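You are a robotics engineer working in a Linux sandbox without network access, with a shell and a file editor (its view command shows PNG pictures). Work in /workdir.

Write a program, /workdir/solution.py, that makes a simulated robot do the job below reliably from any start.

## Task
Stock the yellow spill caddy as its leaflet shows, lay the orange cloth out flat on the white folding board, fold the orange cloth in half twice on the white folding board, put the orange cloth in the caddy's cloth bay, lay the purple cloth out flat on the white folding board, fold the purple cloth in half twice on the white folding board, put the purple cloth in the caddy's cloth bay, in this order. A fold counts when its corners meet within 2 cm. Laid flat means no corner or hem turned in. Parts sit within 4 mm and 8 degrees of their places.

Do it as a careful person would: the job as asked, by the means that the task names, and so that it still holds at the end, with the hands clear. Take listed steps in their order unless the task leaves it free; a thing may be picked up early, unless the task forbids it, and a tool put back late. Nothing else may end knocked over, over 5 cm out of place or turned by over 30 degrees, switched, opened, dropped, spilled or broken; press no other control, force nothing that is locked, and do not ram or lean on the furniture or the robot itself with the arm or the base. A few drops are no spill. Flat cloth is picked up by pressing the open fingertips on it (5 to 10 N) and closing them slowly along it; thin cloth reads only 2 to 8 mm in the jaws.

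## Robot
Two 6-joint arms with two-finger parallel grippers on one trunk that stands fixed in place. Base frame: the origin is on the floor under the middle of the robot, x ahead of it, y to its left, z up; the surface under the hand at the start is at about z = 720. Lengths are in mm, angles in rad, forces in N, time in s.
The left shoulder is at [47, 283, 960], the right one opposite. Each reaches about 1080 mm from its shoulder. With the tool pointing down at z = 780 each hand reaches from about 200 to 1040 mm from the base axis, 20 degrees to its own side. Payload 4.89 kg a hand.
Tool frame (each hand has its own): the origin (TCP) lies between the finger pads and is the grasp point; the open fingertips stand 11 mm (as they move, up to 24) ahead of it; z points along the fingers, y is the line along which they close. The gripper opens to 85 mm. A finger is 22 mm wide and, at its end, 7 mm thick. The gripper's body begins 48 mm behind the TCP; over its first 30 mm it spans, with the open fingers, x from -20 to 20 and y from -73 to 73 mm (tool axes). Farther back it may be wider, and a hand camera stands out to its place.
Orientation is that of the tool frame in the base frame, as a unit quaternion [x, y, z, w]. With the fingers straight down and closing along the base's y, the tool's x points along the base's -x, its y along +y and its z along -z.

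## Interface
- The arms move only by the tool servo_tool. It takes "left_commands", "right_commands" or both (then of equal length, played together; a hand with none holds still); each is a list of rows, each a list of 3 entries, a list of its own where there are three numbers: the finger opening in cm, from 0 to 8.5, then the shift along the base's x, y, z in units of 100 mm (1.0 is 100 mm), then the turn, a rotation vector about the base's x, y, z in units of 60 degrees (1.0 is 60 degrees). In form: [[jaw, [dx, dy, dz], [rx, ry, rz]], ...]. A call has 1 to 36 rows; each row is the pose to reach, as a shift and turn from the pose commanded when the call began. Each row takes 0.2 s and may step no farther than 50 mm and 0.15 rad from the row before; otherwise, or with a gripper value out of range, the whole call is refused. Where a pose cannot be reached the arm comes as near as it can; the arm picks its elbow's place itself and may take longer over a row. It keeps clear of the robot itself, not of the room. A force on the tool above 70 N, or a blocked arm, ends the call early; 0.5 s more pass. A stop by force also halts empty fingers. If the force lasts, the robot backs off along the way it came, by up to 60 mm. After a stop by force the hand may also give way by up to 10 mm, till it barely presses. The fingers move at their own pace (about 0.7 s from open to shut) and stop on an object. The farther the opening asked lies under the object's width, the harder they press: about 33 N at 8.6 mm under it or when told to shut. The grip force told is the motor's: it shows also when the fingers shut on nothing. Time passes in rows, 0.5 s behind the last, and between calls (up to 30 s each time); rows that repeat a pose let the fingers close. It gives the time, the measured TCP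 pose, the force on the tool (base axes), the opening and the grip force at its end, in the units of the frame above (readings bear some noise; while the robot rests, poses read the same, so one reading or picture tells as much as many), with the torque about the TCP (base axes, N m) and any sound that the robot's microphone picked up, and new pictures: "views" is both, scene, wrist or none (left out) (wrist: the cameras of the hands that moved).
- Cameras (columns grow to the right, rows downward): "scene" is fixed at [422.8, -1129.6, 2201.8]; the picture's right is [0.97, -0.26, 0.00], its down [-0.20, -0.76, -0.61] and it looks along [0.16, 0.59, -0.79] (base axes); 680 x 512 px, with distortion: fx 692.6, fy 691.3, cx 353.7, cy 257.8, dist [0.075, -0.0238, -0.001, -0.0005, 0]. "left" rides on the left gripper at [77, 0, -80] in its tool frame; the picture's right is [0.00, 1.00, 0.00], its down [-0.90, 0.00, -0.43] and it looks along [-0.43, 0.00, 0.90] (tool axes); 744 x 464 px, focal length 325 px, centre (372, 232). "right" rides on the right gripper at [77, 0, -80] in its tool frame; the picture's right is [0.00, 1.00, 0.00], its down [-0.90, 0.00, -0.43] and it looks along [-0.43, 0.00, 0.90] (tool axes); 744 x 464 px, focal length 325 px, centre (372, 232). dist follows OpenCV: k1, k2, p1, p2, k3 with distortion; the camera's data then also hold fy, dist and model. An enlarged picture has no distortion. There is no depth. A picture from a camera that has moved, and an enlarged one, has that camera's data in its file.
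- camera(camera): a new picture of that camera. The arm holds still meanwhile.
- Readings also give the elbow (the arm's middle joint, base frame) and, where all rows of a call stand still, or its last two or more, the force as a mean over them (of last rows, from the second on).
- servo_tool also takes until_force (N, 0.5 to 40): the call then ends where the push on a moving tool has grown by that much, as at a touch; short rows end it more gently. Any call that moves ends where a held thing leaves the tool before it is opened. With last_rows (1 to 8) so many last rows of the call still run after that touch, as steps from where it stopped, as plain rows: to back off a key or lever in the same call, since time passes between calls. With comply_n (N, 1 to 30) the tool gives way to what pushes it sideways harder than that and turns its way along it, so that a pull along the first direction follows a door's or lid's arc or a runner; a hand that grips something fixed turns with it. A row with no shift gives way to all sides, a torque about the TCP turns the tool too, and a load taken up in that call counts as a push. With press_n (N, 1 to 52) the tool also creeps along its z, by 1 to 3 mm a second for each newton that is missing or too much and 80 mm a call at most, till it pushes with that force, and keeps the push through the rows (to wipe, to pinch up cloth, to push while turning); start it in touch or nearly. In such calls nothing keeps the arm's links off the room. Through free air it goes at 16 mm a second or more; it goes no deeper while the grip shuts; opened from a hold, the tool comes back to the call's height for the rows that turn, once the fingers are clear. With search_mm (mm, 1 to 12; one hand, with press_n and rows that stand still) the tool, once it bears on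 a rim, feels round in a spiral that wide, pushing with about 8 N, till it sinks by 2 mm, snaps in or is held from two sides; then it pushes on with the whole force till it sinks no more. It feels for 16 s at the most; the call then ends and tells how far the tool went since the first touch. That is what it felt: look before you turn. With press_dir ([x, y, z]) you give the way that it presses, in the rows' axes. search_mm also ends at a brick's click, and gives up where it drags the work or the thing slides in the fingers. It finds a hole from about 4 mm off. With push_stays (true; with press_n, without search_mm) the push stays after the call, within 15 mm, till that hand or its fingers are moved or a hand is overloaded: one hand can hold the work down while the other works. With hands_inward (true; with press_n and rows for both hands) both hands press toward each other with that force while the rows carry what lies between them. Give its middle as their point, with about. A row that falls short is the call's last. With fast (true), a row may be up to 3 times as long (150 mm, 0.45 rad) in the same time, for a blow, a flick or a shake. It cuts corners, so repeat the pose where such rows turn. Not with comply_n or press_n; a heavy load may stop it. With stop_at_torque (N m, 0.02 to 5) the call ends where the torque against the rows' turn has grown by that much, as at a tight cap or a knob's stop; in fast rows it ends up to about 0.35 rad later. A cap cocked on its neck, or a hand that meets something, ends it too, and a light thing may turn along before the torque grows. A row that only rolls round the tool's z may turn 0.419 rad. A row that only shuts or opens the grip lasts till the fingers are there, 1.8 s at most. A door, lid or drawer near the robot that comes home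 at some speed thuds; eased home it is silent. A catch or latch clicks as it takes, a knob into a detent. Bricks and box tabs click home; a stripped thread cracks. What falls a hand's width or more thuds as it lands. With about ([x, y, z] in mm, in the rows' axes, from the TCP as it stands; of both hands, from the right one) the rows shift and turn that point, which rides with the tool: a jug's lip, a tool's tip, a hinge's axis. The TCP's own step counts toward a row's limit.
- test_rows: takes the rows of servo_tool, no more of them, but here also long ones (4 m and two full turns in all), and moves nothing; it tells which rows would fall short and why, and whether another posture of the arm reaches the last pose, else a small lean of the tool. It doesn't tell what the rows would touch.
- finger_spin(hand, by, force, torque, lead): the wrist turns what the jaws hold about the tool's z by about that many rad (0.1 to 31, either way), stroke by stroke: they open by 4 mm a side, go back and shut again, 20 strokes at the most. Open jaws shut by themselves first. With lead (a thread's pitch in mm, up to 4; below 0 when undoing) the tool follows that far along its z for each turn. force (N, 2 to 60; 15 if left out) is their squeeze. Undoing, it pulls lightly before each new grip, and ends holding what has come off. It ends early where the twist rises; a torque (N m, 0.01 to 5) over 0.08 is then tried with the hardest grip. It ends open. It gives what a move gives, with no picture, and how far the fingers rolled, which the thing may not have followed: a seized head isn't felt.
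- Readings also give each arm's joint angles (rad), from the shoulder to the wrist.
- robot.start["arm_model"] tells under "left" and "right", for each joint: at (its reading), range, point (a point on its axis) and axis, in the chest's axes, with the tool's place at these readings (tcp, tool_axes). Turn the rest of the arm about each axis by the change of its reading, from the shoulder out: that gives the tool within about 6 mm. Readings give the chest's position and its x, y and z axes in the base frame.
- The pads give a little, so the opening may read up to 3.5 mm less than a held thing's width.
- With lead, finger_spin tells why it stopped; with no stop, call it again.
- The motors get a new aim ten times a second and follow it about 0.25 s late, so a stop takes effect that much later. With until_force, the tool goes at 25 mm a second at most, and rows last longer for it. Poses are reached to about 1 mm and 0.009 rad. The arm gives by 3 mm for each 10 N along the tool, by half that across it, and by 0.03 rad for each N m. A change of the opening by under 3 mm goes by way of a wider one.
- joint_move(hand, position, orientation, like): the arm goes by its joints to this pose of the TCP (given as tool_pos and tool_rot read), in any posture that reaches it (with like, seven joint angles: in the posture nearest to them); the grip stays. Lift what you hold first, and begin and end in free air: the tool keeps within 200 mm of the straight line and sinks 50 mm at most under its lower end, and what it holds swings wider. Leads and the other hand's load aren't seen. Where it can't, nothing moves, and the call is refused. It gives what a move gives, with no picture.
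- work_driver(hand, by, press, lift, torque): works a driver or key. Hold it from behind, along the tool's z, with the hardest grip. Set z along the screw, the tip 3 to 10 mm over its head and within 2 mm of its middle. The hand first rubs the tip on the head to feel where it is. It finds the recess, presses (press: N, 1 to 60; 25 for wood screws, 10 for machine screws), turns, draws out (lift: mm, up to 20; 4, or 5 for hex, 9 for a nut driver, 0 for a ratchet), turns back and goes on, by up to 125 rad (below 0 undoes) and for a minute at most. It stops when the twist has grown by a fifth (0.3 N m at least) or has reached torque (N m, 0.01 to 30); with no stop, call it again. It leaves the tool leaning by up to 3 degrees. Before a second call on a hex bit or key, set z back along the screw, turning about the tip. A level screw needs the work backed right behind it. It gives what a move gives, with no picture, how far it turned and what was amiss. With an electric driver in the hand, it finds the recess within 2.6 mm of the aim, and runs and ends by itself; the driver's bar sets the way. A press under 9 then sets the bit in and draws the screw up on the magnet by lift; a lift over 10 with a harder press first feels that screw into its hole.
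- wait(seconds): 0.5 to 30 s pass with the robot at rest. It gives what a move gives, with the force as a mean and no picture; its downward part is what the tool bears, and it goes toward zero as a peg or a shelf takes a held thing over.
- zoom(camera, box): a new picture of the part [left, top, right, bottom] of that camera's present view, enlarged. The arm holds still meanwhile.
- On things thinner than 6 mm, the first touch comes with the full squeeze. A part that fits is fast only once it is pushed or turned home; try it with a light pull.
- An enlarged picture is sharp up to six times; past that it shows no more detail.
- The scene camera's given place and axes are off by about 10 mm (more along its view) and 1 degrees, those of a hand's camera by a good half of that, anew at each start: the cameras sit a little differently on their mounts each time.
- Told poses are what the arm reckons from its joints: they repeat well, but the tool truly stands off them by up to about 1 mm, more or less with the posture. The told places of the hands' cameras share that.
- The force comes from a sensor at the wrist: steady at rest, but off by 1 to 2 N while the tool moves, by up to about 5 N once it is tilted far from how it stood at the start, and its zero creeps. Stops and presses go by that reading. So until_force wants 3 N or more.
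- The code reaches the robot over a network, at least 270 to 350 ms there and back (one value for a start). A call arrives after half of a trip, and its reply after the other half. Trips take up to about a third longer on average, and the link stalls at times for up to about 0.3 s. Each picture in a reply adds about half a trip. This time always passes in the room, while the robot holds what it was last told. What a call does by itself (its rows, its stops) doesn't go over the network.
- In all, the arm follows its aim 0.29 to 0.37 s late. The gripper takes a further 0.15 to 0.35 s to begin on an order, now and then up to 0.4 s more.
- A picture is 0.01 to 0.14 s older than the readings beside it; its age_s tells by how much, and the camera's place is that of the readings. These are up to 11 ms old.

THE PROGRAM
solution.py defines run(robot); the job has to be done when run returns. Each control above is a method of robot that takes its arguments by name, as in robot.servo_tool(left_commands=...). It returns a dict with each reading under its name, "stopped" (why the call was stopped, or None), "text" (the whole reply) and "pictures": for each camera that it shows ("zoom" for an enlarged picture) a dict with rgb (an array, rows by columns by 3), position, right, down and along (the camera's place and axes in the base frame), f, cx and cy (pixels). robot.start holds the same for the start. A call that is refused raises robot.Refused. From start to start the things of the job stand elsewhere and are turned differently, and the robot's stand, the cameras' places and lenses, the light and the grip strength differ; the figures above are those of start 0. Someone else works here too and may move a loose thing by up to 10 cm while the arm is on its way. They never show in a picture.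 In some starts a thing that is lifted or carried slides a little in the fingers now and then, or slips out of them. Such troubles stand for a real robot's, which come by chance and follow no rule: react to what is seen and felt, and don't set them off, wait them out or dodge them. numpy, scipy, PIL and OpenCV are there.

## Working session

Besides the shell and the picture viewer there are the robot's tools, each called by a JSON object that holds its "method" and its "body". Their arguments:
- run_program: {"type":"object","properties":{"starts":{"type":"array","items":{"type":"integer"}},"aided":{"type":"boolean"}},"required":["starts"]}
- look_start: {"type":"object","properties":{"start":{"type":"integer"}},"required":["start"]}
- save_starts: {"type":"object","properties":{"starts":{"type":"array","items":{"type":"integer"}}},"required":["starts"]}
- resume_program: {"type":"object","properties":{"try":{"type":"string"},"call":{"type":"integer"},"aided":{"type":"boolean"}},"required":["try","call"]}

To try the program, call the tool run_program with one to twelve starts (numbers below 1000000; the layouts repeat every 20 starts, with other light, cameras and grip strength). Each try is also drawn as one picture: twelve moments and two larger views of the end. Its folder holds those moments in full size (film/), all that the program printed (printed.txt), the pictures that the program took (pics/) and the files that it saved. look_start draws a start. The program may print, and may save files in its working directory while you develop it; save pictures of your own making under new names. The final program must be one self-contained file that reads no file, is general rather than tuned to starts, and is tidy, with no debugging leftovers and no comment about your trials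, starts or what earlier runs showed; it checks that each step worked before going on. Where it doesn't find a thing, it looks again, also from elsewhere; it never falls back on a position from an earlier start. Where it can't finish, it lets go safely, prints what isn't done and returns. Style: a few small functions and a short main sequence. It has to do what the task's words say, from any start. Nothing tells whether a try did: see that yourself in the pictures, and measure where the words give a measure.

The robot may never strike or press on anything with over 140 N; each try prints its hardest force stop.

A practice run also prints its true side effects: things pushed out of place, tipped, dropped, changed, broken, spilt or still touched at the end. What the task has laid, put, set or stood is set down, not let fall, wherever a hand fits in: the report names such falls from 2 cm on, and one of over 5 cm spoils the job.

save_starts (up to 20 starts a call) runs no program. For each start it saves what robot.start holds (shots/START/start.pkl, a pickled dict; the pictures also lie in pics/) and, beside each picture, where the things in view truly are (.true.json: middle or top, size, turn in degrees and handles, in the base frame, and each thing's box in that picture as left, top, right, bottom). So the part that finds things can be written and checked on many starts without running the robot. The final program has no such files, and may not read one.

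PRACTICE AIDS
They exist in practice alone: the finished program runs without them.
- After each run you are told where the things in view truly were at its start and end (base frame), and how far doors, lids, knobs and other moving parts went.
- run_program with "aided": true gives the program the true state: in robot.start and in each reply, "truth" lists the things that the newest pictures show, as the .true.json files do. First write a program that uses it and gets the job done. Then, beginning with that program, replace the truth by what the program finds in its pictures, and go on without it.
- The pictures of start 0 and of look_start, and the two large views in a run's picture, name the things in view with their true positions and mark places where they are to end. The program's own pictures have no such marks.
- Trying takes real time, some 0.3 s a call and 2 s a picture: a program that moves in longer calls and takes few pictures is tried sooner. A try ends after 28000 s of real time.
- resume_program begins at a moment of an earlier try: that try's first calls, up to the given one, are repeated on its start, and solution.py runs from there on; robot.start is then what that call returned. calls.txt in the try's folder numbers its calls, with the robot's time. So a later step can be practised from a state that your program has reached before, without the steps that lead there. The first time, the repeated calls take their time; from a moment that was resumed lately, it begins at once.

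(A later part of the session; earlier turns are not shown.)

```bash
cd /workdir && wc -l src/*.py && cat src/a_core.py
```

```text
  253 src/a_core.py
   67 src/b_calib.py
  208 src/c_parts.py
  287 src/d_stock.py
   36 src/dev.py
  118 src/e_sight.py
  295 src/f_cloth.py
  221 src/g_fold.py
 1485 total
"""Stock the spill caddy, then flatten, fold and stow the orange and the purple cloth.

Lengths are in mm and angles in degrees, in the robot's base frame.
"""
from collections import namedtuple
from itertools import combinations, permutations, product

import cv2
import numpy as np
from scipy.ndimage import gaussian_filter1d, minimum_filter1d
from scipy.optimize import least_squares
from scipy.spatial.transform import Rotation as Rot

HANDS = ('left', 'right')
SIDE = {'left': 1, 'right': -1}
SHOULDER = {hand: np.array([60.0, 420 * SIDE[hand], 960]) for hand in HANDS}
TABLE_Z = 720.0
TABLE_EDGE = 580.0
BOARD_Z = 723.0
BOARD_SIZE = 360.0
DOT_RADIUS = 237.5
SAFE_Z = 875.0
UP = np.array([0.0, 0.0, 1.0])
CAMERA_AT = np.array([77.0, 0.0, -80.0])
CAMERA_ALONG = np.array([-0.43, 0.0, 0.903])


class Failed(Exception):
    """A step did not do what it should."""


# ---------------------------------------------------------------- geometry

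def unit(v):
    return np.asarray(v, float) / np.linalg.norm(v)


def heading(v):
    return np.degrees(np.arctan2(v[1], v[0]))


def toward(angle):
    return np.array([np.cos(np.radians(angle)), np.sin(np.radians(angle))])


def wrap(angle, period=360):
    return (angle + period / 2) % period - period / 2


def ramp(value, zero, one):
    return np.clip((value - zero) / (one - zero), 0, 1)


def at(xy, z):
    return np.array([xy[0], xy[1], z], float)


def spin(angle):
    return Rot.from_euler('z', angle, degrees=True)


def ori(yaw=0.0, lean=0.0):
    """Fingers down, the camera behind them as seen along yaw, the tips leaning ahead by lean."""
    return spin(yaw) * Rot.from_euler('y', 180 - lean, degrees=True)


def tip_length(jaw):
    """How far the fingertips stand ahead of the TCP at this opening."""
    return float(np.interp(jaw, [10, 25, 40, 60, 72, 85], [24, 23.7, 22.3, 18.5, 15.2, 10.7]))


def posture(hand, pos, rot):
    """How far the arm is stretched at this pose, and how far its last joint is rolled."""
    axis = rot.apply(UP)
    wrist = np.asarray(pos) - 242 * axis - SHOULDER[hand]
    offset = np.degrees(np.arcsin(min(1, 134 / np.linalg.norm(wrist[:2]))))
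    out = at(toward(heading(wrist) + SIDE[hand] * offset), 0)
    link = unit(np.cross(axis, np.cross(UP, out)))
    end = wrist - 100 * link
    return np.hypot(end @ out, end[2]), heading(-rot.inv().apply(link))


def in_reach(hand, pos, rot):
    stretch, roll = posture(hand, pos, rot)
    return stretch < 803 and abs(roll) < 171


def drawn_in(hand, pos, rot):
    """This position, or the nearest one toward the shoulder that does not overstretch the arm."""
    inward = at(unit(SHOULDER[hand][:2] - pos[:2]), 0)
    return next(p for p in pos + np.arange(0, 600, 3)[:, None] * inward if posture(hand, p, rot)[0] < 806)


def turn_of(hand, pos, rot):
    """The tool's swing from straight down and its yaw, counted so that it never passes the wrist's stop."""
    swing = Rot.align_vectors([rot.apply(UP)], [-UP])[0]
    pan = heading(pos - SHOULDER[hand]) + 10 * SIDE[hand]
    yaw = pan + wrap(heading((swing.inv() * rot).apply([-1, 0, 0])) - pan)
    return np.r_[swing.as_rotvec(degrees=True)[:2], yaw]


# ---------------------------------------------------------------- pictures

class View:
    """A hand camera's picture, with its mount error and colour cast taken out."""

    def __init__(self, picture, mount=np.zeros(6), gain=np.ones(3)):
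        told = np.array([picture['right'], picture['down'], picture['along']], float).T
        self.picture = picture
        self.centre = np.asarray(picture['position']) + told @ mount[:3]
        self.axes = told @ Rot.from_rotvec(mount[3:], degrees=True).as_matrix()
        self.lens = np.array([[picture['f'], 0, picture['cx'] - 0.5],
                              [0, picture['f'], picture['cy'] - 0.5], [0, 0, 1]])
        self.gain = gain

    def pixel(self, points):
        p = (np.asarray(points, float) - self.centre) @ self.axes @ self.lens.T
        return p[..., :2] / np.maximum(p[..., 2:], 1e-6)

    def point(self, pixels, z):
        """Where the rays through these pixels meet the level z."""
        pixels = np.asarray(pixels, float)
        rays = np.insert(pixels, 2, 1, axis=-1) @ np.linalg.inv(self.lens).T @ self.axes.T
        return self.centre + rays * (z - self.centre[2]) / rays[..., 2:]

    def shows(self, pixels):
        """Which pixels of a whole picture are inside it and clear of the open fingers."""
        col, row = np.abs(pixels[..., 0] - 372), pixels[..., 1]
        return (col < 370) & (row > 1) & (row < np.where(col > 75, 265 + np.maximum(col - 190, 0) * 0.5, 430))

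    def sample(self, points):
        """Colours (0 to 1, the board near 0.8) at a grid of points; black outside the picture."""
        px = self.pixel(points).astype(np.float32)
        rgb = cv2.remap(self.picture['rgb'].astype(np.float32), px[..., 0], px[..., 1], cv2.INTER_LINEAR)
        return rgb * (self.gain / 255).astype(np.float32)


class Plan:
    """A view redrawn from straight above on the level z; columns run along x, rows along y."""

    def __init__(self, view, centre, half, z, scale=1.0):
        self.scale = scale
        self.origin = np.asarray(centre[:2], float) - half
        steps = np.arange(0, 2 * half, scale)
        x, y = np.meshgrid(self.origin[0] + steps, self.origin[1] + steps)
        self.rgb = view.sample(np.dstack([x, y, np.full_like(x, z)]))

    def xy(self, pixels):
        return self.origin + np.asarray(pixels, float) * self.scale

    def px(self, xy):
        return (np.asarray(xy, float)[..., :2] - self.origin) / self.scale


def disc(radius):
    size = 2 * int(round(radius)) + 1
    return cv2.getStructuringElement(cv2.MORPH_ELLIPSE, (size, size))


def outlines(mask):
    """Outer contours of a mask, the largest first."""
    found = cv2.findContours(mask.astype(np.uint8), cv2.RETR_EXTERNAL, cv2.CHAIN_APPROX_NONE)[0]
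    return [c[:, 0] for c in sorted(found, key=cv2.contourArea, reverse=True)]


# ---------------------------------------------------------------- arms

class Arms:
    """Moves the hands to absolute poses and keeps the newest readings."""

    def __init__(self, robot):
        self.robot = robot
        self.note(robot.start)
        self.jaw = {h: 0.0 if self.read(h, 'finger_force') > 8 else min(85.0, self.width(h)) for h in HANDS}
        self.mount = {h: np.zeros(6) for h in HANDS}
        self.gain = {h: np.ones(3) for h in HANDS}

    def note(self, reply):
        self.reply = reply
        self.pos = {h: self.read(h, 'tool_pos') for h in HANDS}
        self.rot = {h: Rot.from_quat(self.read(h, 'tool_rot')) for h in HANDS}

    def read(self, hand, name):
        return np.array(self.reply[f'{hand}_{name}'], float)

    def width(self, hand):
        return float(self.read(hand, 'grip_width'))

    def play(self, paths, **options):
        """Plays one list of (position, rotation, opening) a hand; tells whether a touch ended it."""
        for first in range(0, len(next(iter(paths.values()))), 36):
            rows = {h: path[first:first + 36] for h, path in paths.items()}
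            commands = {f'{h}_commands': [[jaw / 10, ((pos - self.pos[h]) / 100).tolist(),
                                           ((rot * self.rot[h].inv()).as_rotvec(degrees=True) / 60).tolist()]
                                          for pos, rot, jaw in rows[h]] for h in rows}
            self.note(self.robot.servo_tool(**commands, **options))
            self.jaw.update({h: rows[h][-1][2] for h in rows})
            if 'out of reach' in self.reply['text']:
                raise Failed('a pose was out of reach')
            if self.reply['stopped']:
                if 'until_force' in options or 'search_mm' in options:
                    return True
                raise Failed(f"a move was stopped ({self.reply['stopped']})")
        return False

    def go(self, goals, step=40, hold=0, **options):
        """Moves through the goals: one (position, rotation, opening) a hand, or a list; None keeps."""
        goals = {h: g if isinstance(g, list) else [g] for h, g in goals.items()}
        paths = {h: [(self.pos[h], self.rot[h], self.jaw[h])] for h in goals}
        for leg in zip(*goals.values()):
            starts, changes, jaws = {}, {}, {}
            for h, goal in zip(goals, leg):
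                pos, rot, jaws[h] = (old if new is None else new for old, new in zip(paths[h][-1], goal))
                starts[h] = np.r_[paths[h][-1][0], turn_of(h, *paths[h][-1][:2])]
                changes[h] = np.r_[pos, turn_of(h, np.asarray(pos), rot)] - starts[h]
            count = 1 + int(max(max(np.linalg.norm(c[:3]) / step, np.linalg.norm(c[3:]) / 7) for c in changes.values()))
            for h in goals:
                for state in starts[h] + np.arange(1, count + 1)[:, None] / count * changes[h]:
                    rot = Rot.from_rotvec([*state[3:5], 0], degrees=True) * ori(state[5])
                    paths[h].append((drawn_in(h, state[:3], rot), rot, jaws[h]))
        return self.play({h: path[1:] + path[-1:] * hold for h, path in paths.items()}, **options)

    def look(self, hand, box=None):
        if box is None:
            picture = self.robot.camera(camera=hand)['pictures'][hand]
        else:
            picture = self.robot.zoom(camera=hand, box=[int(b) for b in box])['pictures']['zoom']
        return View(picture, self.mount[hand], self.gain[hand])


def look_at(arms, hand, target, distance, yaw, lean, sight=CAMERA_ALONG):
    """Takes a picture with the target on this line of sight, leaning outward if need be; an empty hand opens for it."""
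    hinge = at(toward(heading(target - SHOULDER[hand]) - 90), 0)
    for more in range(0, 40, 4):
        rot = Rot.from_rotvec(more * hinge, degrees=True) * ori(yaw, lean)
        pos = np.asarray(target) - rot.apply(CAMERA_AT + distance * sight)
        if in_reach(hand, pos, rot):
            break
    arms.go({hand: (at(pos, max(pos[2], SAFE_Z)), rot, 85 if arms.jaw[hand] else 0)}, hold=1)
    return arms.look(hand)


def park(arms, *hands):
    """Takes the hands straight up and then out of the way."""
    arms.go({h: [(at(arms.pos[h], max(arms.pos[h][2], SAFE_Z + 20)), None, None),
                 ([600, 400 * SIDE[h], 980], ori(), 85)] for h in hands})


def make_way(arms, hand):
    """Parks the other hand, unless it is out of this one's way already."""
    other = HANDS[hand == 'left']
    if arms.pos[other][1] * SIDE[other] < 380 or arms.pos[other][0] > 620:
        park(arms, other)
```

```bash
cd /workdir && cat src/f_cloth.py
```

```text
# ---------------------------------------------------------------- pinching and sliding cloth

BITE = 21.0
CORNER_JAW = 38.0
GATHER = 11.0
TAUT_SPAN = 220.0


def tip_pose(xy, z, rot, jaw):
    """The goal that puts the middle of the fingertips over xy and their lowest edge at z."""
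    slant = np.abs(rot.as_matrix()[2])
    return at(xy, z + 9 * slant[0] + (jaw / 2 + 5) * slant[1]) - rot.apply(tip_length(jaw) * UP), rot, jaw


def upright_enough(hand, xy, yaw, best=0):
    """The rotation at this yaw, leaning as nearly by best as may be, with which the hand reaches the place; or None."""
    rots = (ori(yaw, lean) for lean in sorted(range(-27, 34, 3), key=lambda lean: abs(lean - best)))
    return next((rot for rot in rots if all(in_reach(hand, *tip_pose(xy, z, rot, 0)[:2]) for z in (TABLE_Z, 800))), None)


def rub(arms, drifts, jaw, force):
    """Presses the fingertips on the cloth, and slowly brings the jaws to this opening while the hands drift."""
    arms.go({h: (None, None, None) for h in drifts}, hold=2, press_n=force)
    show(arms, '   press')
    shares = np.minimum(np.arange(1, 11) / 7, 1)
    arms.play({h: [(arms.pos[h] + at(share * np.asarray(drift), 0) + arms.rot[h].apply([0.15 * (row % 2), 0, 0]),
                    arms.rot[h], arms.jaw[h] + share * (jaw - arms.jaw[h])) for row, share in enumerate(shares)]
               for h, drift in drifts.items()}, press_n=force)
    show(arms, '   rubbed')


def squeeze(arms, hands):
    """Shuts once more those jaws that have stopped short of their full force."""
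    slack = [h for h in hands if arms.read(h, 'finger_force') < 18]
    if slack:
        arms.play({h: [(arms.pos[h], arms.rot[h], opening) for opening in (arms.width(h) + 3.2, 0)] for h in slack})


def pinch(arms, spots, jaw, z, force):
    """Pinches up the cloth; spots gives each hand its place, rotation and drift."""
    arms.go({h: [tip_pose(xy, z + rise, rot, jaw) for rise in (40, 3)] for h, (xy, rot, _) in spots.items()}, step=30)
    rub(arms, {h: spot[2] for h, spot in spots.items()}, 0, force)
    arms.go({h: (arms.pos[h] + 5 * UP, None, 0) for h in spots}, hold=2)
    squeeze(arms, spots)
    show(arms, '   pinched')


def rise(arms, hands):
    arms.go({h: (at(arms.pos[h], max(arms.pos[h][2], 810)), None, None) for h in hands}, step=25)


class Hold:
    """The hands that pinch a cloth, moved as one; facing is the bearing from them into the cloth."""

    def __init__(self, arms, hands, facing):
        tips = {h: arms.pos[h] + arms.rot[h].apply(tip_length(0) * UP) for h in hands}
        self.arms, self.facing, self.tilt = arms, facing, 0
        self.xy = np.mean(list(tips.values()), axis=0)[:2]
        self.height = min(tip[2] for tip in tips.values()) - BOARD_Z
        self.offset = {h: spin(-facing).apply(tips[h] - at(self.xy, 0))[:2] for h in hands}
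        self.rot = {h: spin(-facing) * arms.rot[h] for h in hands}
        self.check()

    def check(self):
        if min(self.arms.width(h) for h in self.rot) < 0.4:
            raise Failed('the cloth is not in the fingers')

    def pose(self, hand, x, y, facing, height, tilt):
        rot = Rot.from_euler('yz', [-tilt, facing], degrees=True) * self.rot[hand]
        return tip_pose([x, y] + spin(facing).apply(at(self.offset[hand], 0))[:2], BOARD_Z + height, rot, 0)

    def go(self, *stations, **options):
        """Moves through stations of (place, facing, height over the board, tilt of the tips toward the cloth)."""
        states = [np.r_[self.xy, self.facing, self.height, self.tilt]]
        for xy, facing, height, tilt in stations:
            turn = wrap(facing - states[-1][2])
            states += list(np.linspace(states[-1], [*xy, states[-1][2] + turn, height, tilt], 2 + int(abs(turn) / 20))[1:])
        self.xy, (self.facing, self.height, self.tilt) = states[-1][:2], states[-1][2:]
        touched = self.arms.go({h: [self.pose(h, *state) for state in states[1:]] for h in self.rot}, **options)
        show(self.arms, '   moved')
        if DEBUG.get('views'): [self.arms.look(h) for h in self.rot]
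        self.check()
        return touched

    def widen(self, span):
        """Moves the hands apart to this span, or till the cloth is taut between them."""
        self.offset = {h: span / 2 * unit(offset) for h, offset in self.offset.items()}
        if self.go((self.xy, self.facing, self.height, self.tilt), step=1.5, until_force=3):
            reached = Hold(self.arms, HANDS, self.facing).offset
            self.offset = {h: offset - 2 * unit(offset) for h, offset in reached.items()}


def bite_at(corner):
    return corner.xy + 1.4 * BITE * toward(corner.inward)


def pinch_corners(arms, cloth, corners, lean=0):
    """Pinches up a corner with each of these hands, the ridge along its diagonal, after a look from close by."""
    rots = {h: upright_enough(h, bite_at(c), c.inward, lean) for h, c in corners.items()}
    if any(rot is None for rot in rots.values()):
        raise Failed(f'a corner of the {cloth.name} is out of reach')
    arms.go({h: (at(arms.pos[h], max(arms.pos[h][2], SAFE_Z)), None, None) for h in corners})
    arms.go({h: [tip_pose(c.xy + ahead * toward(c.inward), z, rots[h], CORNER_JAW) for ahead, z in ((-lean, SAFE_Z), (25 - lean, 795))]
             for h, c in corners.items()}, hold=1)
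    corners = {h: c._replace(xy=corner_near(arms.look(h), cloth, c, 20).xy) for h, c in corners.items()}
    middle = np.mean([c.xy for c in corners.values()], axis=0)
    drifts = {h: GATHER * unit(middle - c.xy) if len(corners) == 2 else 3 * toward(c.inward) for h, c in corners.items()}
    pinch(arms, {h: (bite_at(c), rots[h], drifts[h]) for h, c in corners.items()}, CORNER_JAW, BOARD_Z + 2, 8)


def set_down(hold, xy):
    """Lands the held corners and lets go of them."""
    hold.go((xy, hold.facing, 5, min(hold.tilt, 0)), step=18)
    hold.arms.go({h: (None, None, 30) for h in hold.rot}, hold=3)


def stroke_out(arms, hands):
    """Flattens the ridges of two corners just let go, by drawing them outward under the opening fingertips."""
    inward = {h: unit(arms.rot[h].apply([-1, 0, 0]) * [1, 1, 0]) for h in hands}
    arms.go({h: (arms.pos[h] + 14 * inward[h] + 2 * UP, None, None) for h in hands})
    rub(arms, {h: -16 * inward[h] for h in hands}, 54, 3)
    rise(arms, hands)


def slide(arms, presses, thickness, *way):
    """Slides the cloth under the pressing fingertips along a way of (x, y, facing, scale).

    From there, presses gives each hand its (ahead, left, yaw, lean).
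    """
    def poses(x, y, facing, scale, z):
        return {h: tip_pose([x, y] + scale * (ahead * toward(facing) + left * toward(facing + 90)), z, ori(facing + yaw, lean), 72)
                for h, (ahead, left, yaw, lean) in presses.items()}

    if len(presses) == 1:
        make_way(arms, *presses)
    press, level = {'press_n': 3, 'press_dir': [0, 0, -1]}, BOARD_Z + thickness
    arms.go({h: [poses(*way[0], z)[h] for z in (SAFE_Z - 20, BOARD_Z + 40, level)] for h in presses})
    arms.go({h: (None, None, None) for h in presses}, hold=4, **press)
    show(arms, '   press')
    for start, end in zip(way, way[1:]):
        sunk = {h: (arms.pos[h] - poses(*start, level)[h][0]) * UP for h in presses}
        states = np.linspace(start, end, 2 + int(np.linalg.norm(np.subtract(end, start) * [1, 1, 2, 800]) / 13))
        path = [poses(*state, level) for state in [*states[1:], end]]
        arms.play({h: [(pose[h][0] + sunk[h], *pose[h][1:]) for pose in path] for h in presses}, **press)
        show(arms, '   slid')
    rise(arms, presses)


# ---------------------------------------------------------------- laying a cloth flat

# Two corners that seem to end one hem, named by the hands that take them once that hem is the far one.
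Pair = namedtuple('Pair', 'left right')


def on_board(outline, board):
    return np.abs(outline - board).max() < BOARD_SIZE / 2


def lies_flat(outline):
    """Whether the cloth shows its full size, four whole corners and straight hems."""
    corners = four_corners(outline)
    if corners is None:
        return False
    print('   flat?', round(area(outline) / CLOTH_SIZE ** 2, 3), sides_of(corners), round(bulge(outline, corners), 1),
          [(round(c.angle), round(c.blunt, 1)) for c in corners])
    return (area(outline) > 0.88 * CLOTH_SIZE ** 2 and sides_of(corners).min() > CLOTH_SIZE - 29 and bulge(outline, corners) < 25
            and all(c.angle < 70 or c.angle < 120 and c.blunt < 6.5 for c in corners))


def can_pinch(hand, corner):
    return (corner.xy[1] * SIDE[hand] > -215 and bite_at(corner)[0] > TABLE_EDGE + 12
            and upright_enough(hand, bite_at(corner), corner.inward) is not None)


def hem_of(pair):
    return pair.left.xy - pair.right.xy


def within_grasp(pair):
    return abs(wrap(heading(hem_of(pair)) - 90)) < 40 and all(map(can_pinch, HANDS, pair))


def likely_pairs(outline, rated):
    """Those pairs of these (doubt, corner) that may end one hem, each with its own doubt."""
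    hull = cv2.convexHull(np.float32(outline))[:, 0]
    way = np.cumsum(np.linalg.norm(hull - np.roll(hull, 1, axis=0), axis=1))
    for (left_doubt, left), (right_doubt, right) in permutations(rated, 2):
        pair = Pair(left, right)
        arc = np.subtract(*(way[np.linalg.norm(hull - c.xy, axis=1).argmin()] for c in pair)) % way[-1]
        span, hem = np.linalg.norm(hem_of(pair)), heading(hem_of(pair))
        skew = max(abs(wrap(left.inward - hem - 135)), abs(wrap(right.inward - hem - 45)))
        if 130 < span < CLOTH_SIZE + 12 and arc < min(CLOTH_SIZE + 25, 0.37 * way[-1]) and skew < 60:
            yield left_doubt + right_doubt + skew / 40 + abs(arc - span) / 30 + abs(CLOTH_SIZE - 8 - span) / 70, pair


def turn_heap(arms, outline, turn, board):
    """Slides the cloth onto the board, keeping to the near side of the table, and turns it there."""
    (x, y), goal = middle_of(outline), board - [25, 0]
    print('   TURN', round(turn))
    bend = (goal[0], y) if x > goal[0] else (x, goal[1])
    slide(arms, {'left' if y > -140 else 'right': (0, 0, -turn / 2, 0)}, 8, (x, y, 0, 1), (*bend, 0, 1), (*goal, 0, 1), (*goal, turn, 1))


def fetch_goal(corner, other, board):
    """A place a hem's length from the other corner: toward the board if that is far, else straight on."""
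    way = unit(board - [110, 0] - other.xy if np.linalg.norm(other.xy - board) > 250 else corner.xy - other.xy)
    return np.clip(other.xy + DEBUG.get('fetch', 245) * way, board - [140, 200], board + [140, 400])


def fetch(arms, cloth, corner, other, board):
    """With the left hand, draws a corner away from the other end of its hem."""
    print('   FETCH', corner.xy, other.xy)
    make_way(arms, 'left')
    pinch_corners(arms, cloth, {'left': corner})
    hold, goal = Hold(arms, ['left'], corner.inward), fetch_goal(corner, other, board)
    hold.go((hold.xy, hold.facing, 25, 0), (goal, corner.inward + wrap(heading(other.xy - goal) - corner.inward) / 2, 25, 0), step=20)
    set_down(hold, goal)
    rise(arms, ['left'])


def spread(arms, cloth, pair, board):
    """Holds the cloth taut by its far corners, lets it hang past the table's edge and draws it over that onto the board."""
    pinch_corners(arms, cloth, pair._asdict())
    hold = Hold(arms, HANDS, heading(hem_of(pair)) + 90)
    print('   SPREAD far')
    hold.rot = {h: ori(45 * SIDE[h]) for h in HANDS}
    hold.go((hold.xy + 10 * toward(hold.facing), hold.facing, 70, 0), ((hold.xy + board) / 2 - [70, 0], 180, 220, 0),
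            (board - [100, 0], 180, 320, 0))
    hold.widen(TAUT_SPAN)
    hold.go(*((board + [x, 0], 180, z, 0) for x, z in ((-250, 290), (-250, 120), (-170, 70), (90, 20))), step=28)
    set_down(hold, board + [112, 0])
    stroke_out(arms, HANDS)


def trail(hold, board):
    """Lays a cloth that one hand holds across the board, and lets go."""
    tilt = -22 if 'left' in hold.rot else -10
    hold.go((hold.xy, hold.facing, max(250, hold.height), 0), ((hold.xy + board + [-60, 170]) / 2, wrap(hold.facing) / 2 + 50, 330, 0),
            (board + [-60, 170], 100, 370, 0), (board + [-20, -60], 100, 70, tilt), step=30)
    set_down(hold, board + [0, -150])
    rise(hold.arms, list(hold.rot))


def drag(arms, cloth, hand, corner, board):
    """Hangs the cloth by a corner, so that its folds fall out, and trails it over the board."""
    print('   DRAG', hand, corner)
    make_way(arms, hand)
    pinch_corners(arms, cloth, {hand: corner})
    trail(Hold(arms, [hand], corner.inward), board)


def moves_by_pair(cloth, outline, pair, board, last):
    """The moves that may follow these last ones on the way to spreading the cloth by this pair, as (cost, move, its details)."""
    if np.linalg.norm(hem_of(pair)) < 190:
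        for corner, other in permutations(pair):
            if can_pinch('left', corner):
                backward = abs(wrap(heading(corner.xy - fetch_goal(corner, other, board)) - corner.inward))
                yield 0.5 + backward / 45, fetch, (cloth, corner, other)
    elif within_grasp(pair):
        yield 4 * (last[-1:] == [spread]), spread, (cloth, pair)
    else:
        turn = wrap(90 - heading(hem_of(pair)))
        yield 0.5 + abs(turn) / 150 + 2 * last.count(turn_heap), turn_heap, (outline, turn)


def open_out(arms, cloth, view, outline, board, history):
    """Makes one move toward laying the cloth flat; history lists the moves so far, each with the area that showed before it."""
    rng = np.random.default_rng(len(history))
    rated = [(doubt(view, outline, corner) + rng.uniform(0, 0.4), corner) for corner in corners_of(outline)]
    print('   rated', round(area(outline) / CLOTH_SIZE ** 2, 2), [(round(d, 1), c.xy.round()) for d, c in rated])
    moves = [move for move, _ in history]
    since_drag = history[max([0] + [i + 1 for i, move in enumerate(moves) if move is drag]):]
    idle = sum(before > 0.92 * area(outline) and move is not turn_heap for move, before in since_drag)
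    options = [(doubted + cost, move, details) for doubted, pair in likely_pairs(outline, [r for r in rated if r[0] < 6])
               for cost, move, details in moves_by_pair(cloth, outline, pair, board, moves[-2:])]
    print('   pairs', [(round(c, 1), m.__name__) for c, m, d in sorted(options, key=lambda o: o[0])[:4]])
    if not options or idle > 1 and area(outline) < 0.75 * CLOTH_SIZE ** 2:
        options = [(doubted + 2 * (np.linalg.norm(corner.xy - board + [0, 170]) < 40) - SIDE[hand] * corner.xy[1] / 1000,
                    drag, (cloth, hand, corner)) for (doubted, corner), hand in product(rated, HANDS) if can_pinch(hand, corner)]
    _, move, details = min(options, key=lambda option: option[0], default=(0, turn_heap, (outline, 60)))
    history.append((move, area(outline)))
    move(arms, *details, board)


def let_go(arms, board):
    """Ends a failed move: a cloth that still hangs from a hand is laid on the board, and the hands are parked."""
    holding = [h for h in HANDS if arms.jaw[h] == 0 and arms.width(h) > 0.4 and (arms.pos[h][2] > 810 or arms.pos[h][0] < 600)][:1]
    free = [h for h in HANDS if h not in holding]
    arms.go({h: (None, None, max(30, arms.jaw[h])) for h in free}, hold=2)
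    park(arms, *free)
    for h in holding:
        trail(Hold(arms, [h], heading(arms.rot[h].apply([-1, 0, 0]))), board)
        park(arms, h)
```

```bash
cd /workdir && cat src/g_fold.py; cat tmp/full.py; cat src/dev.py
```

```text
# ---------------------------------------------------------------- folding

OVERHANG = 17.0
INSET = 19.0
# A stage of the folding, its length counted from the edge that is bitten; the presses are those of slide, about its middle.
Stage = namedtuple('Stage', 'length width thickness splay presses')
FLAT = Stage(278, 278, 2, 0, {'left': (-39, 95, -90, 0), 'right': (-39, -95, 90, 0)})
STRIP = Stage(278, 140, 4, 14, {'left': (81, 0, -180, 15), 'right': (-79, 0, 0, 15)})
SQUARE = Stage(140, 140, 7, None, {'right': (0, 0, 0, 0)})


def rectangle(outline, stage):
    """The corners, anticlockwise from the right end of the edge to be bitten, if the outline fits the stage; else None."""
    corners = four_corners(outline)
    if corners is None:
        return None
    crosswise = int(stage is STRIP and sides_of(corners)[0] < sides_of(corners)[1])
    corners = corners[crosswise:] + corners[:crosswise]
    short = [stage.length, stage.width] * 2 - sides_of(corners)
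    print('   rectangle?', sides_of(corners), round(bulge(outline, corners), 1), round(area(outline) / stage.length / stage.width, 3))
    fits = short.min() > -20 and short.max() < 32 and bulge(outline, corners) < 27
    return np.array([c.xy for c in corners]) if fits else None


def facing_of(corners):
    return wrap(heading(corners[3] - corners[0]) - 90)


def skew_of(corners):
    """How much longer the diagonal to the far left corner is than the other one."""
    return np.linalg.norm(corners[2] - corners[0]) - np.linalg.norm(corners[3] - corners[1])


def square_up(arms, corners):
    """Stretches the flat cloth along its shorter diagonal."""
    skew, place = skew_of(corners), (*corners.mean(axis=0), facing_of(corners))
    print('   SQUARE', round(skew, 1))
    presses = {h: (-75 * SIDE[h] * np.sign(skew), 100 * SIDE[h], -90 * SIDE[h], 0) for h in HANDS}
    slide(arms, presses, FLAT.thickness, (*place, 1), (*place, 1 + (DEBUG.get('gain', 0.7) * abs(skew) + DEBUG.get('more', 3)) / 250))


def slide_to(arms, corners, stage, goal):
    """Slides the cloth till the middle of the edge to be bitten is at the goal and faces the robot."""
    facing = facing_of(corners)
    middle = corners[[0, 3]].mean(axis=0) + stage.length / 2 * toward(facing)
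    slide(arms, stage.presses, stage.thickness, (*middle, facing, 1), (*(goal + [stage.length / 2, 0]), 0, 1))


def bite_pose(xy, z, pitch, hand, splay, jaw=0, facing=0):
    """The goal that puts the lower pad's tip there, the fingers pointing along facing and down by pitch."""
    side = 1 if splay is None else SIDE[hand]
    rot = Rot.from_euler('yz', [pitch - 90, facing], degrees=True) * ori(-90 * side, splay or 0)
    return at(xy, z) + rot.apply([0, side * jaw / 2, -tip_length(jaw) - (splay or 0) / 6]), rot, jaw


def bite_places(corners, stage):
    """The y at which each hand bites: beside the corners, or in the middle of the finished square."""
    if stage is SQUARE:
        return {'right': corners[:, 1].mean()}
    return {'left': corners[3, 1] - INSET, 'right': corners[0, 1] + INSET}


def along_edge(arms, places, stage, *way, **options):
    """Moves the hands at their places by the table's edge, through (out from it, over it, pitch, opening)."""
    arms.go({h: [bite_pose([TABLE_EDGE - out, y], TABLE_Z + z, pitch, h, stage.splay, jaw) for out, z, pitch, jaw in way]
             for h, y in places.items()}, **options)


def edge_seen(arms, cloth, places, stage):
    """The x of the cloth's near edge at these places, seen so far aslant that an overhang counts in full even if it droops."""
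    along_edge(arms, places, stage, (75, 85, 60, 50), hold=1)
    reached = []
    for hand, y in places.items():
        outline = cloth_outline(arms.look(hand), cloth, [TABLE_EDGE, y], 70, TABLE_Z + stage.thickness, 400)
        if outline is None or np.abs(outline[:, 1] - y).min() > 1:
            raise Failed(f'the {cloth.name} is not where it should be')
        reached.append(outline[np.abs(outline[:, 1] - y) < 4, 0].min())
    return np.array(reached)


def bring_to_edge(arms, cloth, corners, stage, board):
    """Slides the cloth till the edge to be bitten hangs just over the table's edge; gives its corners there."""
    goal = np.array([TABLE_EDGE - OVERHANG, board[1]])
    for tolerance in (4, 4, 5, 7):
        slide_to(arms, corners, stage, goal)
        corners = rectangle(find_cloth(arms, cloth, goal + [stage.length / 2, 0])[1], stage)
        verdict('edge')
        if corners is None:
            raise Failed(f'the {cloth.name} has lost its shape')
        if stage is SQUARE:
            make_way(arms, 'right')
        corners[[3, 0], 0] = edge_seen(arms, cloth, bite_places(corners, stage), stage)
        print('   front', corners.ravel())
        if np.abs(corners[[0, 3], 0] - goal[0]).max() < tolerance and abs(corners[[0, 3], 1].mean() - goal[1]) < 30:
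            return corners
        along_edge(arms, bite_places(corners, stage), stage, (20, 150, 80, 72))
    raise Failed(f"the {cloth.name} could not be slid to the table's edge")


def holds(arms, hands):
    return min(arms.width(h) for h in hands) > 0.8


def bite(arms, places, stage):
    """Scoops up the overhanging edge and shuts on it, clean and flat."""
    along_edge(arms, places, stage, (75, 85, 60, 50), (55, 20, 32, 50), (35, -30, 22, 50), (2.5, -30, 22, 50), hold=1)
    along_edge(arms, places, stage, (2.5, -8, 22, 50), (3.5, -2, 22, 50),
               *((2.5, 4, 22, jaw) for jaw in (50, 42, 34, 26, 18, 10, 0)), step=6, hold=2)
    squeeze(arms, places)
    show(arms, '   bitten')
    if not holds(arms, places) or max(arms.width(h) for h in places) > 6:
        [peek(arms, 'bad bite', h) for h in places]
        along_edge(arms, places, stage, (2.5, -2, 22, 20), (45, -5, 25, 20), (45, 120, 70, 20), step=20)
        raise Failed('the edge of the cloth was missed or crumpled')


def fold(arms, cloth, corners, stage):
    """Bites the overhanging edge beside its corners and lays it on the opposite one; lays it back if a hand loses it."""
    places, near, lying = bite_places(corners, stage), corners[[3, 0], 0], corners[[2, 1]]
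    # The cloth that stands in the jaws reaches beyond them once it is let go, and the peak of the swing sets the crease.
    flaps = TABLE_EDGE - near + DEBUG.get('flap', 4)
    peaks = (lying[:, 0] - near) / 2 - flaps + DEBUG.get('peak', 13)
    span, top = places['left'] - places['right'], BOARD_Z + stage.thickness

    def landings():
        return np.c_[lying[:, 0] - flaps, lying[:, 1].mean() + [span / 2, -span / 2]]

    def swing(*way, **options):
        arms.go({h: [bite_pose(landings()[i] - [back, 0], top + np.resize(z, 2)[i], pitch, h, stage.splay) for back, z, pitch in way]
                 for i, h in enumerate(HANDS)}, hold=1, **options)
        show(arms, '   swung')

    bite(arms, places, stage)
    arc = ((225, 25, 35), (188, 76, 55), (112, peaks, 82), (56, 100, 94), (18, 50, 100))
    print('   PEAK', peaks, 'flaps', flaps)
    swing(*arc, step=22)
    if holds(arms, HANDS):
        lying = np.array([corner_near(arms.look(h), cloth, Corner(xy, -135 * SIDE[h], 90, 0), 30, top).xy for h, xy in zip(HANDS, lying)])
        swing((3, 28, 102), (0, 10, 102), step=14)
        show(arms, '   landed')
        peek(arms, 'landed')
    if not holds(arms, HANDS):
        swing(*arc[::-1], (243, 8, 30), step=22)
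        arms.go({h: [(None, None, 20), (arms.pos[h] + [-30, 0, 15], None, None)] for h in HANDS}, step=10)
        raise Failed(f'the {cloth.name} slipped from the fingers')
    arms.go({h: (None, None, 24) for h in HANDS}, hold=3)
    arms.go({h: [tip_pose(xy + [ahead, 0], top + stage.thickness + up, ori(-90 * SIDE[h], stage.splay), 24)
                 for ahead, up in ((8, DEBUG.get('up', 5)), (36, DEBUG.get('up', 5)), (40, 70))] for h, xy in zip(HANDS, landings())}, step=14)
    print('   FOLDED')


# ---------------------------------------------------------------- stowing

def in_bay(outline, caddy):
    offset = outline - caddy.place(0, BAY_ROW)
    return (np.abs(np.c_[offset @ toward(caddy.yaw), offset @ toward(caddy.yaw - 90)]) < BAY_HALF + 6).all()


def put_in_bay(arms, cloth, corners, caddy, end):
    """Bites the folded cloth at its fold, and trails it over the wall into the near (-1) or far (1) end of the bay."""
    def carry(*way, **options):
        arms.go({'right': [bite_pose(caddy.place(end * out, BAY_ROW), z, pitch, 'right', None, 0, caddy.yaw) for out, z, pitch in way]}, **options)

    y = corners[:, 1].mean()
    bite(arms, {'right': y}, SQUARE)
    print('   CARRY')
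    arms.go({'right': [bite_pose([TABLE_EDGE + x, y], z + DEBUG.get('over', 0) * (x > 80), pitch, 'right', None) for x, z, pitch in ((4, 750, 35), (45, 820, 55), (85, 878, 65))]}, step=25)
    slant = 65 if end < 0 else 42
    carry((60, 878 + DEBUG.get('over', 0), slant), (215, 878, slant), step=30, hold=2)
    peek(arms, 'over', 'right')
    if not holds(arms, ['right']):
        raise Failed(f'the {cloth.name} slipped from the fingers')
    pitch = 90 - 12 * end
    carry((208, 848, slant), (135, 836, (pitch + slant) / 2), step=15)
    peek(arms, 'wall', 'right')
    carry((60, 780, pitch), step=15)
    peek(arms, 'down', 'right')
    carry((24, BAY_Z + 14, pitch), step=15, hold=1)
    show(arms, '   in bay'); peek(arms, 'in', 'right')
    arms.go({'right': (None, None, 24)}, hold=3)
    arms.go({'right': (arms.pos['right'] + at(-12 * end * toward(caddy.yaw), 12), None, None)}, step=8)
    rise(arms, ['right'])


def stow_cloth(arms, cloth, board, end):
    """Looks at the cloth again and again, each time making the next move that it is ready for."""
    near, history, stage, stretches = [800, 320], [], None, 0
    for _ in range(50):
        if arms.reply['time'] > DEBUG.get('cap', 1e9): raise Failed('time cap')
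        try:
            view, outline = find_cloth(arms, cloth, near)
            near = board
            verdict('seen %d' % (stage.thickness if stage else 0))
            if stage in (STRIP, SQUARE) and (corners := rectangle(outline, SQUARE)) is not None:
                stage, caddy = SQUARE, locate_caddy(arms)
                if in_bay(outline, caddy):
                    return
                put_in_bay(arms, cloth, bring_to_edge(arms, cloth, corners, SQUARE, board), caddy, end)
                near = caddy.place(80 * end, BAY_ROW)
            elif stage in (FLAT, STRIP) and (corners := rectangle(outline, STRIP)) is not None:
                stage = STRIP
                fold(arms, cloth, bring_to_edge(arms, cloth, corners, STRIP, board), STRIP)
            elif lies_flat(outline) and (corners := rectangle(outline, FLAT)) is not None:
                if not on_board(outline, board):
                    print('   CENTRE')
                    slide_to(arms, corners, FLAT, board - [FLAT.length / 2, 0])
                elif abs(skew_of(corners)) > 4 + stretches:
                    stretches += 1.5
                    square_up(arms, corners)
                else:
                    stage = FLAT
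                    fold(arms, cloth, bring_to_edge(arms, cloth, corners, FLAT, board), FLAT)
            else:
                stage = None
                open_out(arms, cloth, view, outline, board, history)
        except Failed as trouble:
            print('TROUBLE', cloth.name, trouble, arms.reply['time'])
            let_go(arms, board)
    raise Failed(f'the {cloth.name} is not folded in the bay')

def run(robot):
    import os
    arms = Arms(robot); v = int(abs(arms.pos['left'][0]) * 10) % 2, int(abs(arms.pos['right'][0]) * 10) % 2
    DEBUG.update(cap=1050, fetch=(245, 270)[v[0]], up=(3, 5)[v[1]])
    try:
        park(arms, *HANDS)
        board = np.mean([calibrate(arms, hand) for hand in HANDS], axis=0)
        print('VARIANT', '%d%d' % v); print('CAL', board, arms.mount, arms.gain, os.getcwd())
        caddy = stock_caddy(arms)
        print('CADDY', caddy, arms.reply['time'])
        for cloth, end in zip(CLOTHS, (1, -1)):
            DEBUG['cloth'] = cloth.name; DEBUG.pop('true', None)
            stow_cloth(arms, cloth, board, end)
            print('DONE', cloth.name, arms.reply['time'])
    except (Failed, robot.Refused) as trouble:
        print('Not done:', trouble)
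    park(arms, *HANDS)
import re


def show(A, tag=''):
    r = A.reply
    print(tag, 't=%.1f' % r['time'], *['%s %s F%s w%.1f g%.0f;' % (h[0], np.int32(np.round(r[h+'_tool_pos'])), np.int32(np.round(r[h+'_force'])), r[h+'_grip_width'], r[h+'_finger_force']) for h in HANDS if r[h+'_grip_width'] < 84], r['stopped'] or '')

np.set_printoptions(precision=1, suppress=True, linewidth=200)
_print = print
def print(*a, **k):
    with open('log.txt', 'a') as f:
        f.write(re.sub(r'(\.\d\d)\d+', r'\1', ' '.join(map(str, a)).replace('np.float64', '').replace('array', '')) + '\n')
    if a and str(a[0]).startswith(('Not done', 'DONE')): _print(*a, **k)

_look = Arms.look
def _peek(self, hand, box=None):
    r = self.robot.camera(camera=hand) if box is None else self.robot.zoom(camera=hand, box=[int(b) for b in box])
    for t in r.get('truth', []):
        if t['name'] == DEBUG.get('cloth'):
            c = np.array(t['own_corners']); DEBUG['true'] = t
            d = np.linalg.norm(c[:, None] - c[None], axis=2)[np.triu_indices(4, 1)]
            if DEBUG.get('lastc') == c.tolist(): continue
            DEBUG['lastc'] = c.tolist()
            print('      true', c.astype(int).tolist(), 'open', t['lies_open'], 'top', t['top_z'], 'd', d.round().astype(int))
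    return View(r['pictures'][hand if box is None else 'zoom'], self.mount[hand], self.gain[hand])
Arms.look = _peek

def verdict(tag):
    t = DEBUG.get('true')
    if t:
        c = np.array(t['own_corners']); d = np.linalg.norm(c[:, None] - c[None], axis=2)[np.triu_indices(4, 1)]
        print('==', tag, t['name'][:6], 'open', t['lies_open'], 'top', t['top_z'], np.sort(d).round().astype(int))

def peek(arms, tag, hand='left'):
    if DEBUG.get('cloth'):
        print('   peek', tag); arms.look(hand)
```

```bash
cd /workdir && cat src/e_sight.py; cat lg.sh; cat tmp/seq.sh; cat res.sh; ls runs | tail -15
```

```text
# ---------------------------------------------------------------- seeing the cloths

CLOTH_SIZE = 280.0
ABOVE_FINGERS = np.array([-0.154, 0.0, 0.988])
# A colour belongs to the cloth if all rows of its tests weigh it above zero.
Cloth = namedtuple('Cloth', 'name tests')
CLOTHS = [Cloth('orange cloth', [(1, -1.6, 0), (1, 0, -1.6), (-0.1, 1, -0.8)]),
          Cloth('purple cloth', [(0, -1.3, 1), (1, -1, 0), (-0.9, 0, 1)])]
# A point of the outline: the bearing into the cloth, the angle between its edges, and how much of its tip is missing.
Corner = namedtuple('Corner', 'xy inward angle blunt')


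def cloth_outline(view, cloth, centre, half, z=BOARD_Z + 2, least=2500):
    """The outline of the cloth's largest patch, in steps of 1 mm and anticlockwise; None if none shows."""
    plan = Plan(view, centre, half, z, min(1.0, half / 160))
    rgb = cv2.GaussianBlur(plan.rgb, (0, 0), 1)
    mask = (rgb @ np.float32(cloth.tests).T).min(axis=2) > 0.004
    mask = cv2.morphologyEx(mask.astype(np.uint8), cv2.MORPH_CLOSE, disc(2))
    found = outlines(cv2.morphologyEx(mask, cv2.MORPH_OPEN, disc(1)))
    if not found or cv2.contourArea(found[0]) * plan.scale ** 2 < least:
        return None
    ring = gaussian_filter1d(plan.xy(found[0][::-1]), 1.2, axis=0, mode='wrap')
    way = np.r_[0, np.cumsum(np.linalg.norm(np.diff(ring, axis=0), axis=1))]
    return np.array([np.interp(np.arange(0, way[-1]), way, column) for column in ring.T]).T


def area(outline):
    return cv2.contourArea(np.float32(outline))


def middle_of(outline):
    m = cv2.moments(np.float32(outline)[:, None])
    return np.array([m['m10'], m['m01']]) / m['m00']


def corners_of(outline, reach=26):
    """The outline's pointed places, anticlockwise."""
    ahead, behind = np.roll(outline, -reach, axis=0) - outline, np.roll(outline, reach, axis=0) - outline
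    angles = (heading(behind.T) - heading(ahead.T)) % 360
    corners = []
    for i in np.flatnonzero((angles < 135) & (angles == minimum_filter1d(angles, 2 * reach, mode='wrap'))):
        edges = [outline[(i + way * np.arange(5, reach + 5)) % len(outline)] for way in (1, -1)]
        a, b = (unit(edge[-8:].mean(axis=0) - edge[:8].mean(axis=0)) for edge in edges)
        along = np.linalg.lstsq(np.c_[a, -b], edges[1].mean(axis=0) - edges[0].mean(axis=0), rcond=None)[0][0]
        tip = edges[0].mean(axis=0) + along * a
        blunt = np.linalg.norm(outline - tip, axis=1).min()
        corners.append(Corner(tip if blunt < 6 else outline[i], heading(a + b), (heading(b) - heading(a)) % 360, blunt))
    return corners


def enlarged(arms, hand, view, outline):
    """An enlarged picture of the part of the view that holds this outline."""
    pixels = view.pixel(np.insert(outline, 2, BOARD_Z, axis=1))
    return arms.look(hand, np.clip([*pixels.min(axis=0) - 12, *pixels.max(axis=0) + 12], 0, [744, 464] * 2))


def find_cloth(arms, cloth, near):
    """A view of the cloth from above and its outline, looking at this place first and then all over the table."""
    for spot in (near, [800, 320], [800, -400], [800, 0]):
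        for last in (False, False, True):
            hand = 'left' if spot[1] > -140 else 'right'
            make_way(arms, hand)
            view = look_at(arms, hand, at(spot, BOARD_Z), 540, 0, -5, ABOVE_FINGERS)
            outline = cloth_outline(view, cloth, [820, spot[1]], 400)
            if outline is None:
                break
            whole = view.shows(view.pixel(np.insert(outline, 2, BOARD_Z, axis=1))[:, None] + [[0, -4], [0, 4]]).all()
            if last or whole and abs(middle_of(outline)[1] - spot[1]) < 120:
                closer = enlarged(arms, hand, view, outline)
                sharp = cloth_outline(closer, cloth, middle_of(outline), np.ptp(outline, axis=0).max())
                return (view, outline) if sharp is None else (closer, sharp)
            spot = middle_of(outline)
    raise Failed(f'the {cloth.name} was not found')


def corner_near(view, cloth, corner, within, z=BOARD_Z + 2):
    """The outermost corner near this one that a view from close by shows; this one itself if only cloth shows there."""
    outline = cloth_outline(view, cloth, corner.xy, within + 45, z, 400)
    if outline is None or np.linalg.norm(outline - corner.xy, axis=1).min() > within:
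        raise Failed(f'the {cloth.name} is not where it should be')
    near = [c for c in corners_of(outline, 22) if np.linalg.norm(c.xy - corner.xy) < within and abs(wrap(c.inward - corner.inward)) < 50]
    print('   close look', corner.xy, [(c.xy, round(c.inward), round(c.angle), round(c.blunt, 1)) for c in near])
    return min(near, key=lambda c: c.xy @ toward(corner.inward), default=corner)


def doubt(view, outline, corner):
    """Under 1 for one of the cloth's own corners lying free; more if it is wide, blunt or crossed by a fold."""
    plan = Plan(view, corner.xy + 30 * toward(corner.inward), 40, BOARD_Z + 2)
    shade = cv2.GaussianBlur(np.log(plan.rgb.max(axis=2) + 0.03), (0, 0), 1.2)
    inside = cv2.fillPoly(np.zeros(shade.shape, np.uint8), [np.int32(plan.px(outline))], 1)
    depth = np.linalg.norm(plan.xy(np.indices(shade.shape).T) - corner.xy, axis=2)
    slope = np.abs(np.dstack(np.gradient(shade)[::-1]) @ toward(corner.inward))
    crease = np.sort(slope * cv2.erode(inside, disc(5)) * ramp(depth, 58, 22), axis=None)[-40]
    return (max(corner.angle - 90, 0) / 15 + max(70 - corner.angle, 0) / 40
            + corner.blunt / 3.5 * ramp(corner.angle, 45, 80) + crease / 0.022)


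def four_corners(outline):
    """The corners of a four-sided outline, anticlockwise from the near right one; None for another shape."""
    corners = corners_of(outline)
    if len(corners) < 4:
        return None
    corners = max(combinations(corners, 4), key=lambda four: area([c.xy for c in four]))
    first = np.argmin([c.xy @ toward(45) for c in corners])
    return corners[first:] + corners[:first]


def sides_of(corners):
    points = np.array([c.xy for c in corners])
    return np.linalg.norm(np.roll(points, -1, axis=0) - points, axis=1)


def bulge(outline, corners):
    """How far the outline strays from the straight lines between its corners."""
    polygon = np.float32([c.xy for c in corners])
    return max(abs(cv2.pointPolygonTest(polygon, tuple(p), True)) for p in outline[::4])
#!/bin/bash
d=${1:-$(ls -d /workdir/runs/* | tail -1)}; grep -v "press\|rubbed\|moved" $d/log.txt | sed 's/F\[[^]]*\]//g; s/  */ /g; s/ d \[.*//; s/ g[0-9]*;/;/g' | cut -c1-140
#!/bin/bash
for d in /workdir/runs/$1_start*; do echo -n "${d##*start}: "; awk '/^VARIANT/{printf "v%s ", $2} /^CADDY/{printf "stocked(%d) ", $NF} /^== seen/{ if ($3>0) printf "%s[%s %s %s %s %s %s] ", $6,$9,$10,$11,$12,$13,$14; else printf "%s ", $6} /DRAG/{printf "D "} /FETCH/{printf "fe "} /TURN/{printf "T%s ", $2} /CENTRE/{printf "C "} /SQUARE/{printf "Q%s ", $2} /SPREAD/{printf "S "} /FOLDED/{printf "FOLD "} /CARRY/{printf "BAY "} /^DONE/{printf "DONE(%d) ", $4} /TROUBLE/{printf "! "}' <(sed 's/\[ */[/; /^== seen/s/[][]//g' $d/log.txt); echo; done
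#!/bin/bash
# res.sh calfile cloth_index < body
(echo; echo "def run(robot):"; echo "    arms = Arms(robot); board = np.array([785., 30]); cloth = CLOTHS[$2]; DEBUG['cloth'] = cloth.name"; cat tmp/$1; cat -) | ./build.sh
069_start56
070_start0
071_start0
072_start57
072_start58
072_start59
072_start60
072_start61
072_start62
072_start63
072_start64
072_start65
072_start66
072_start67
072_start68
```

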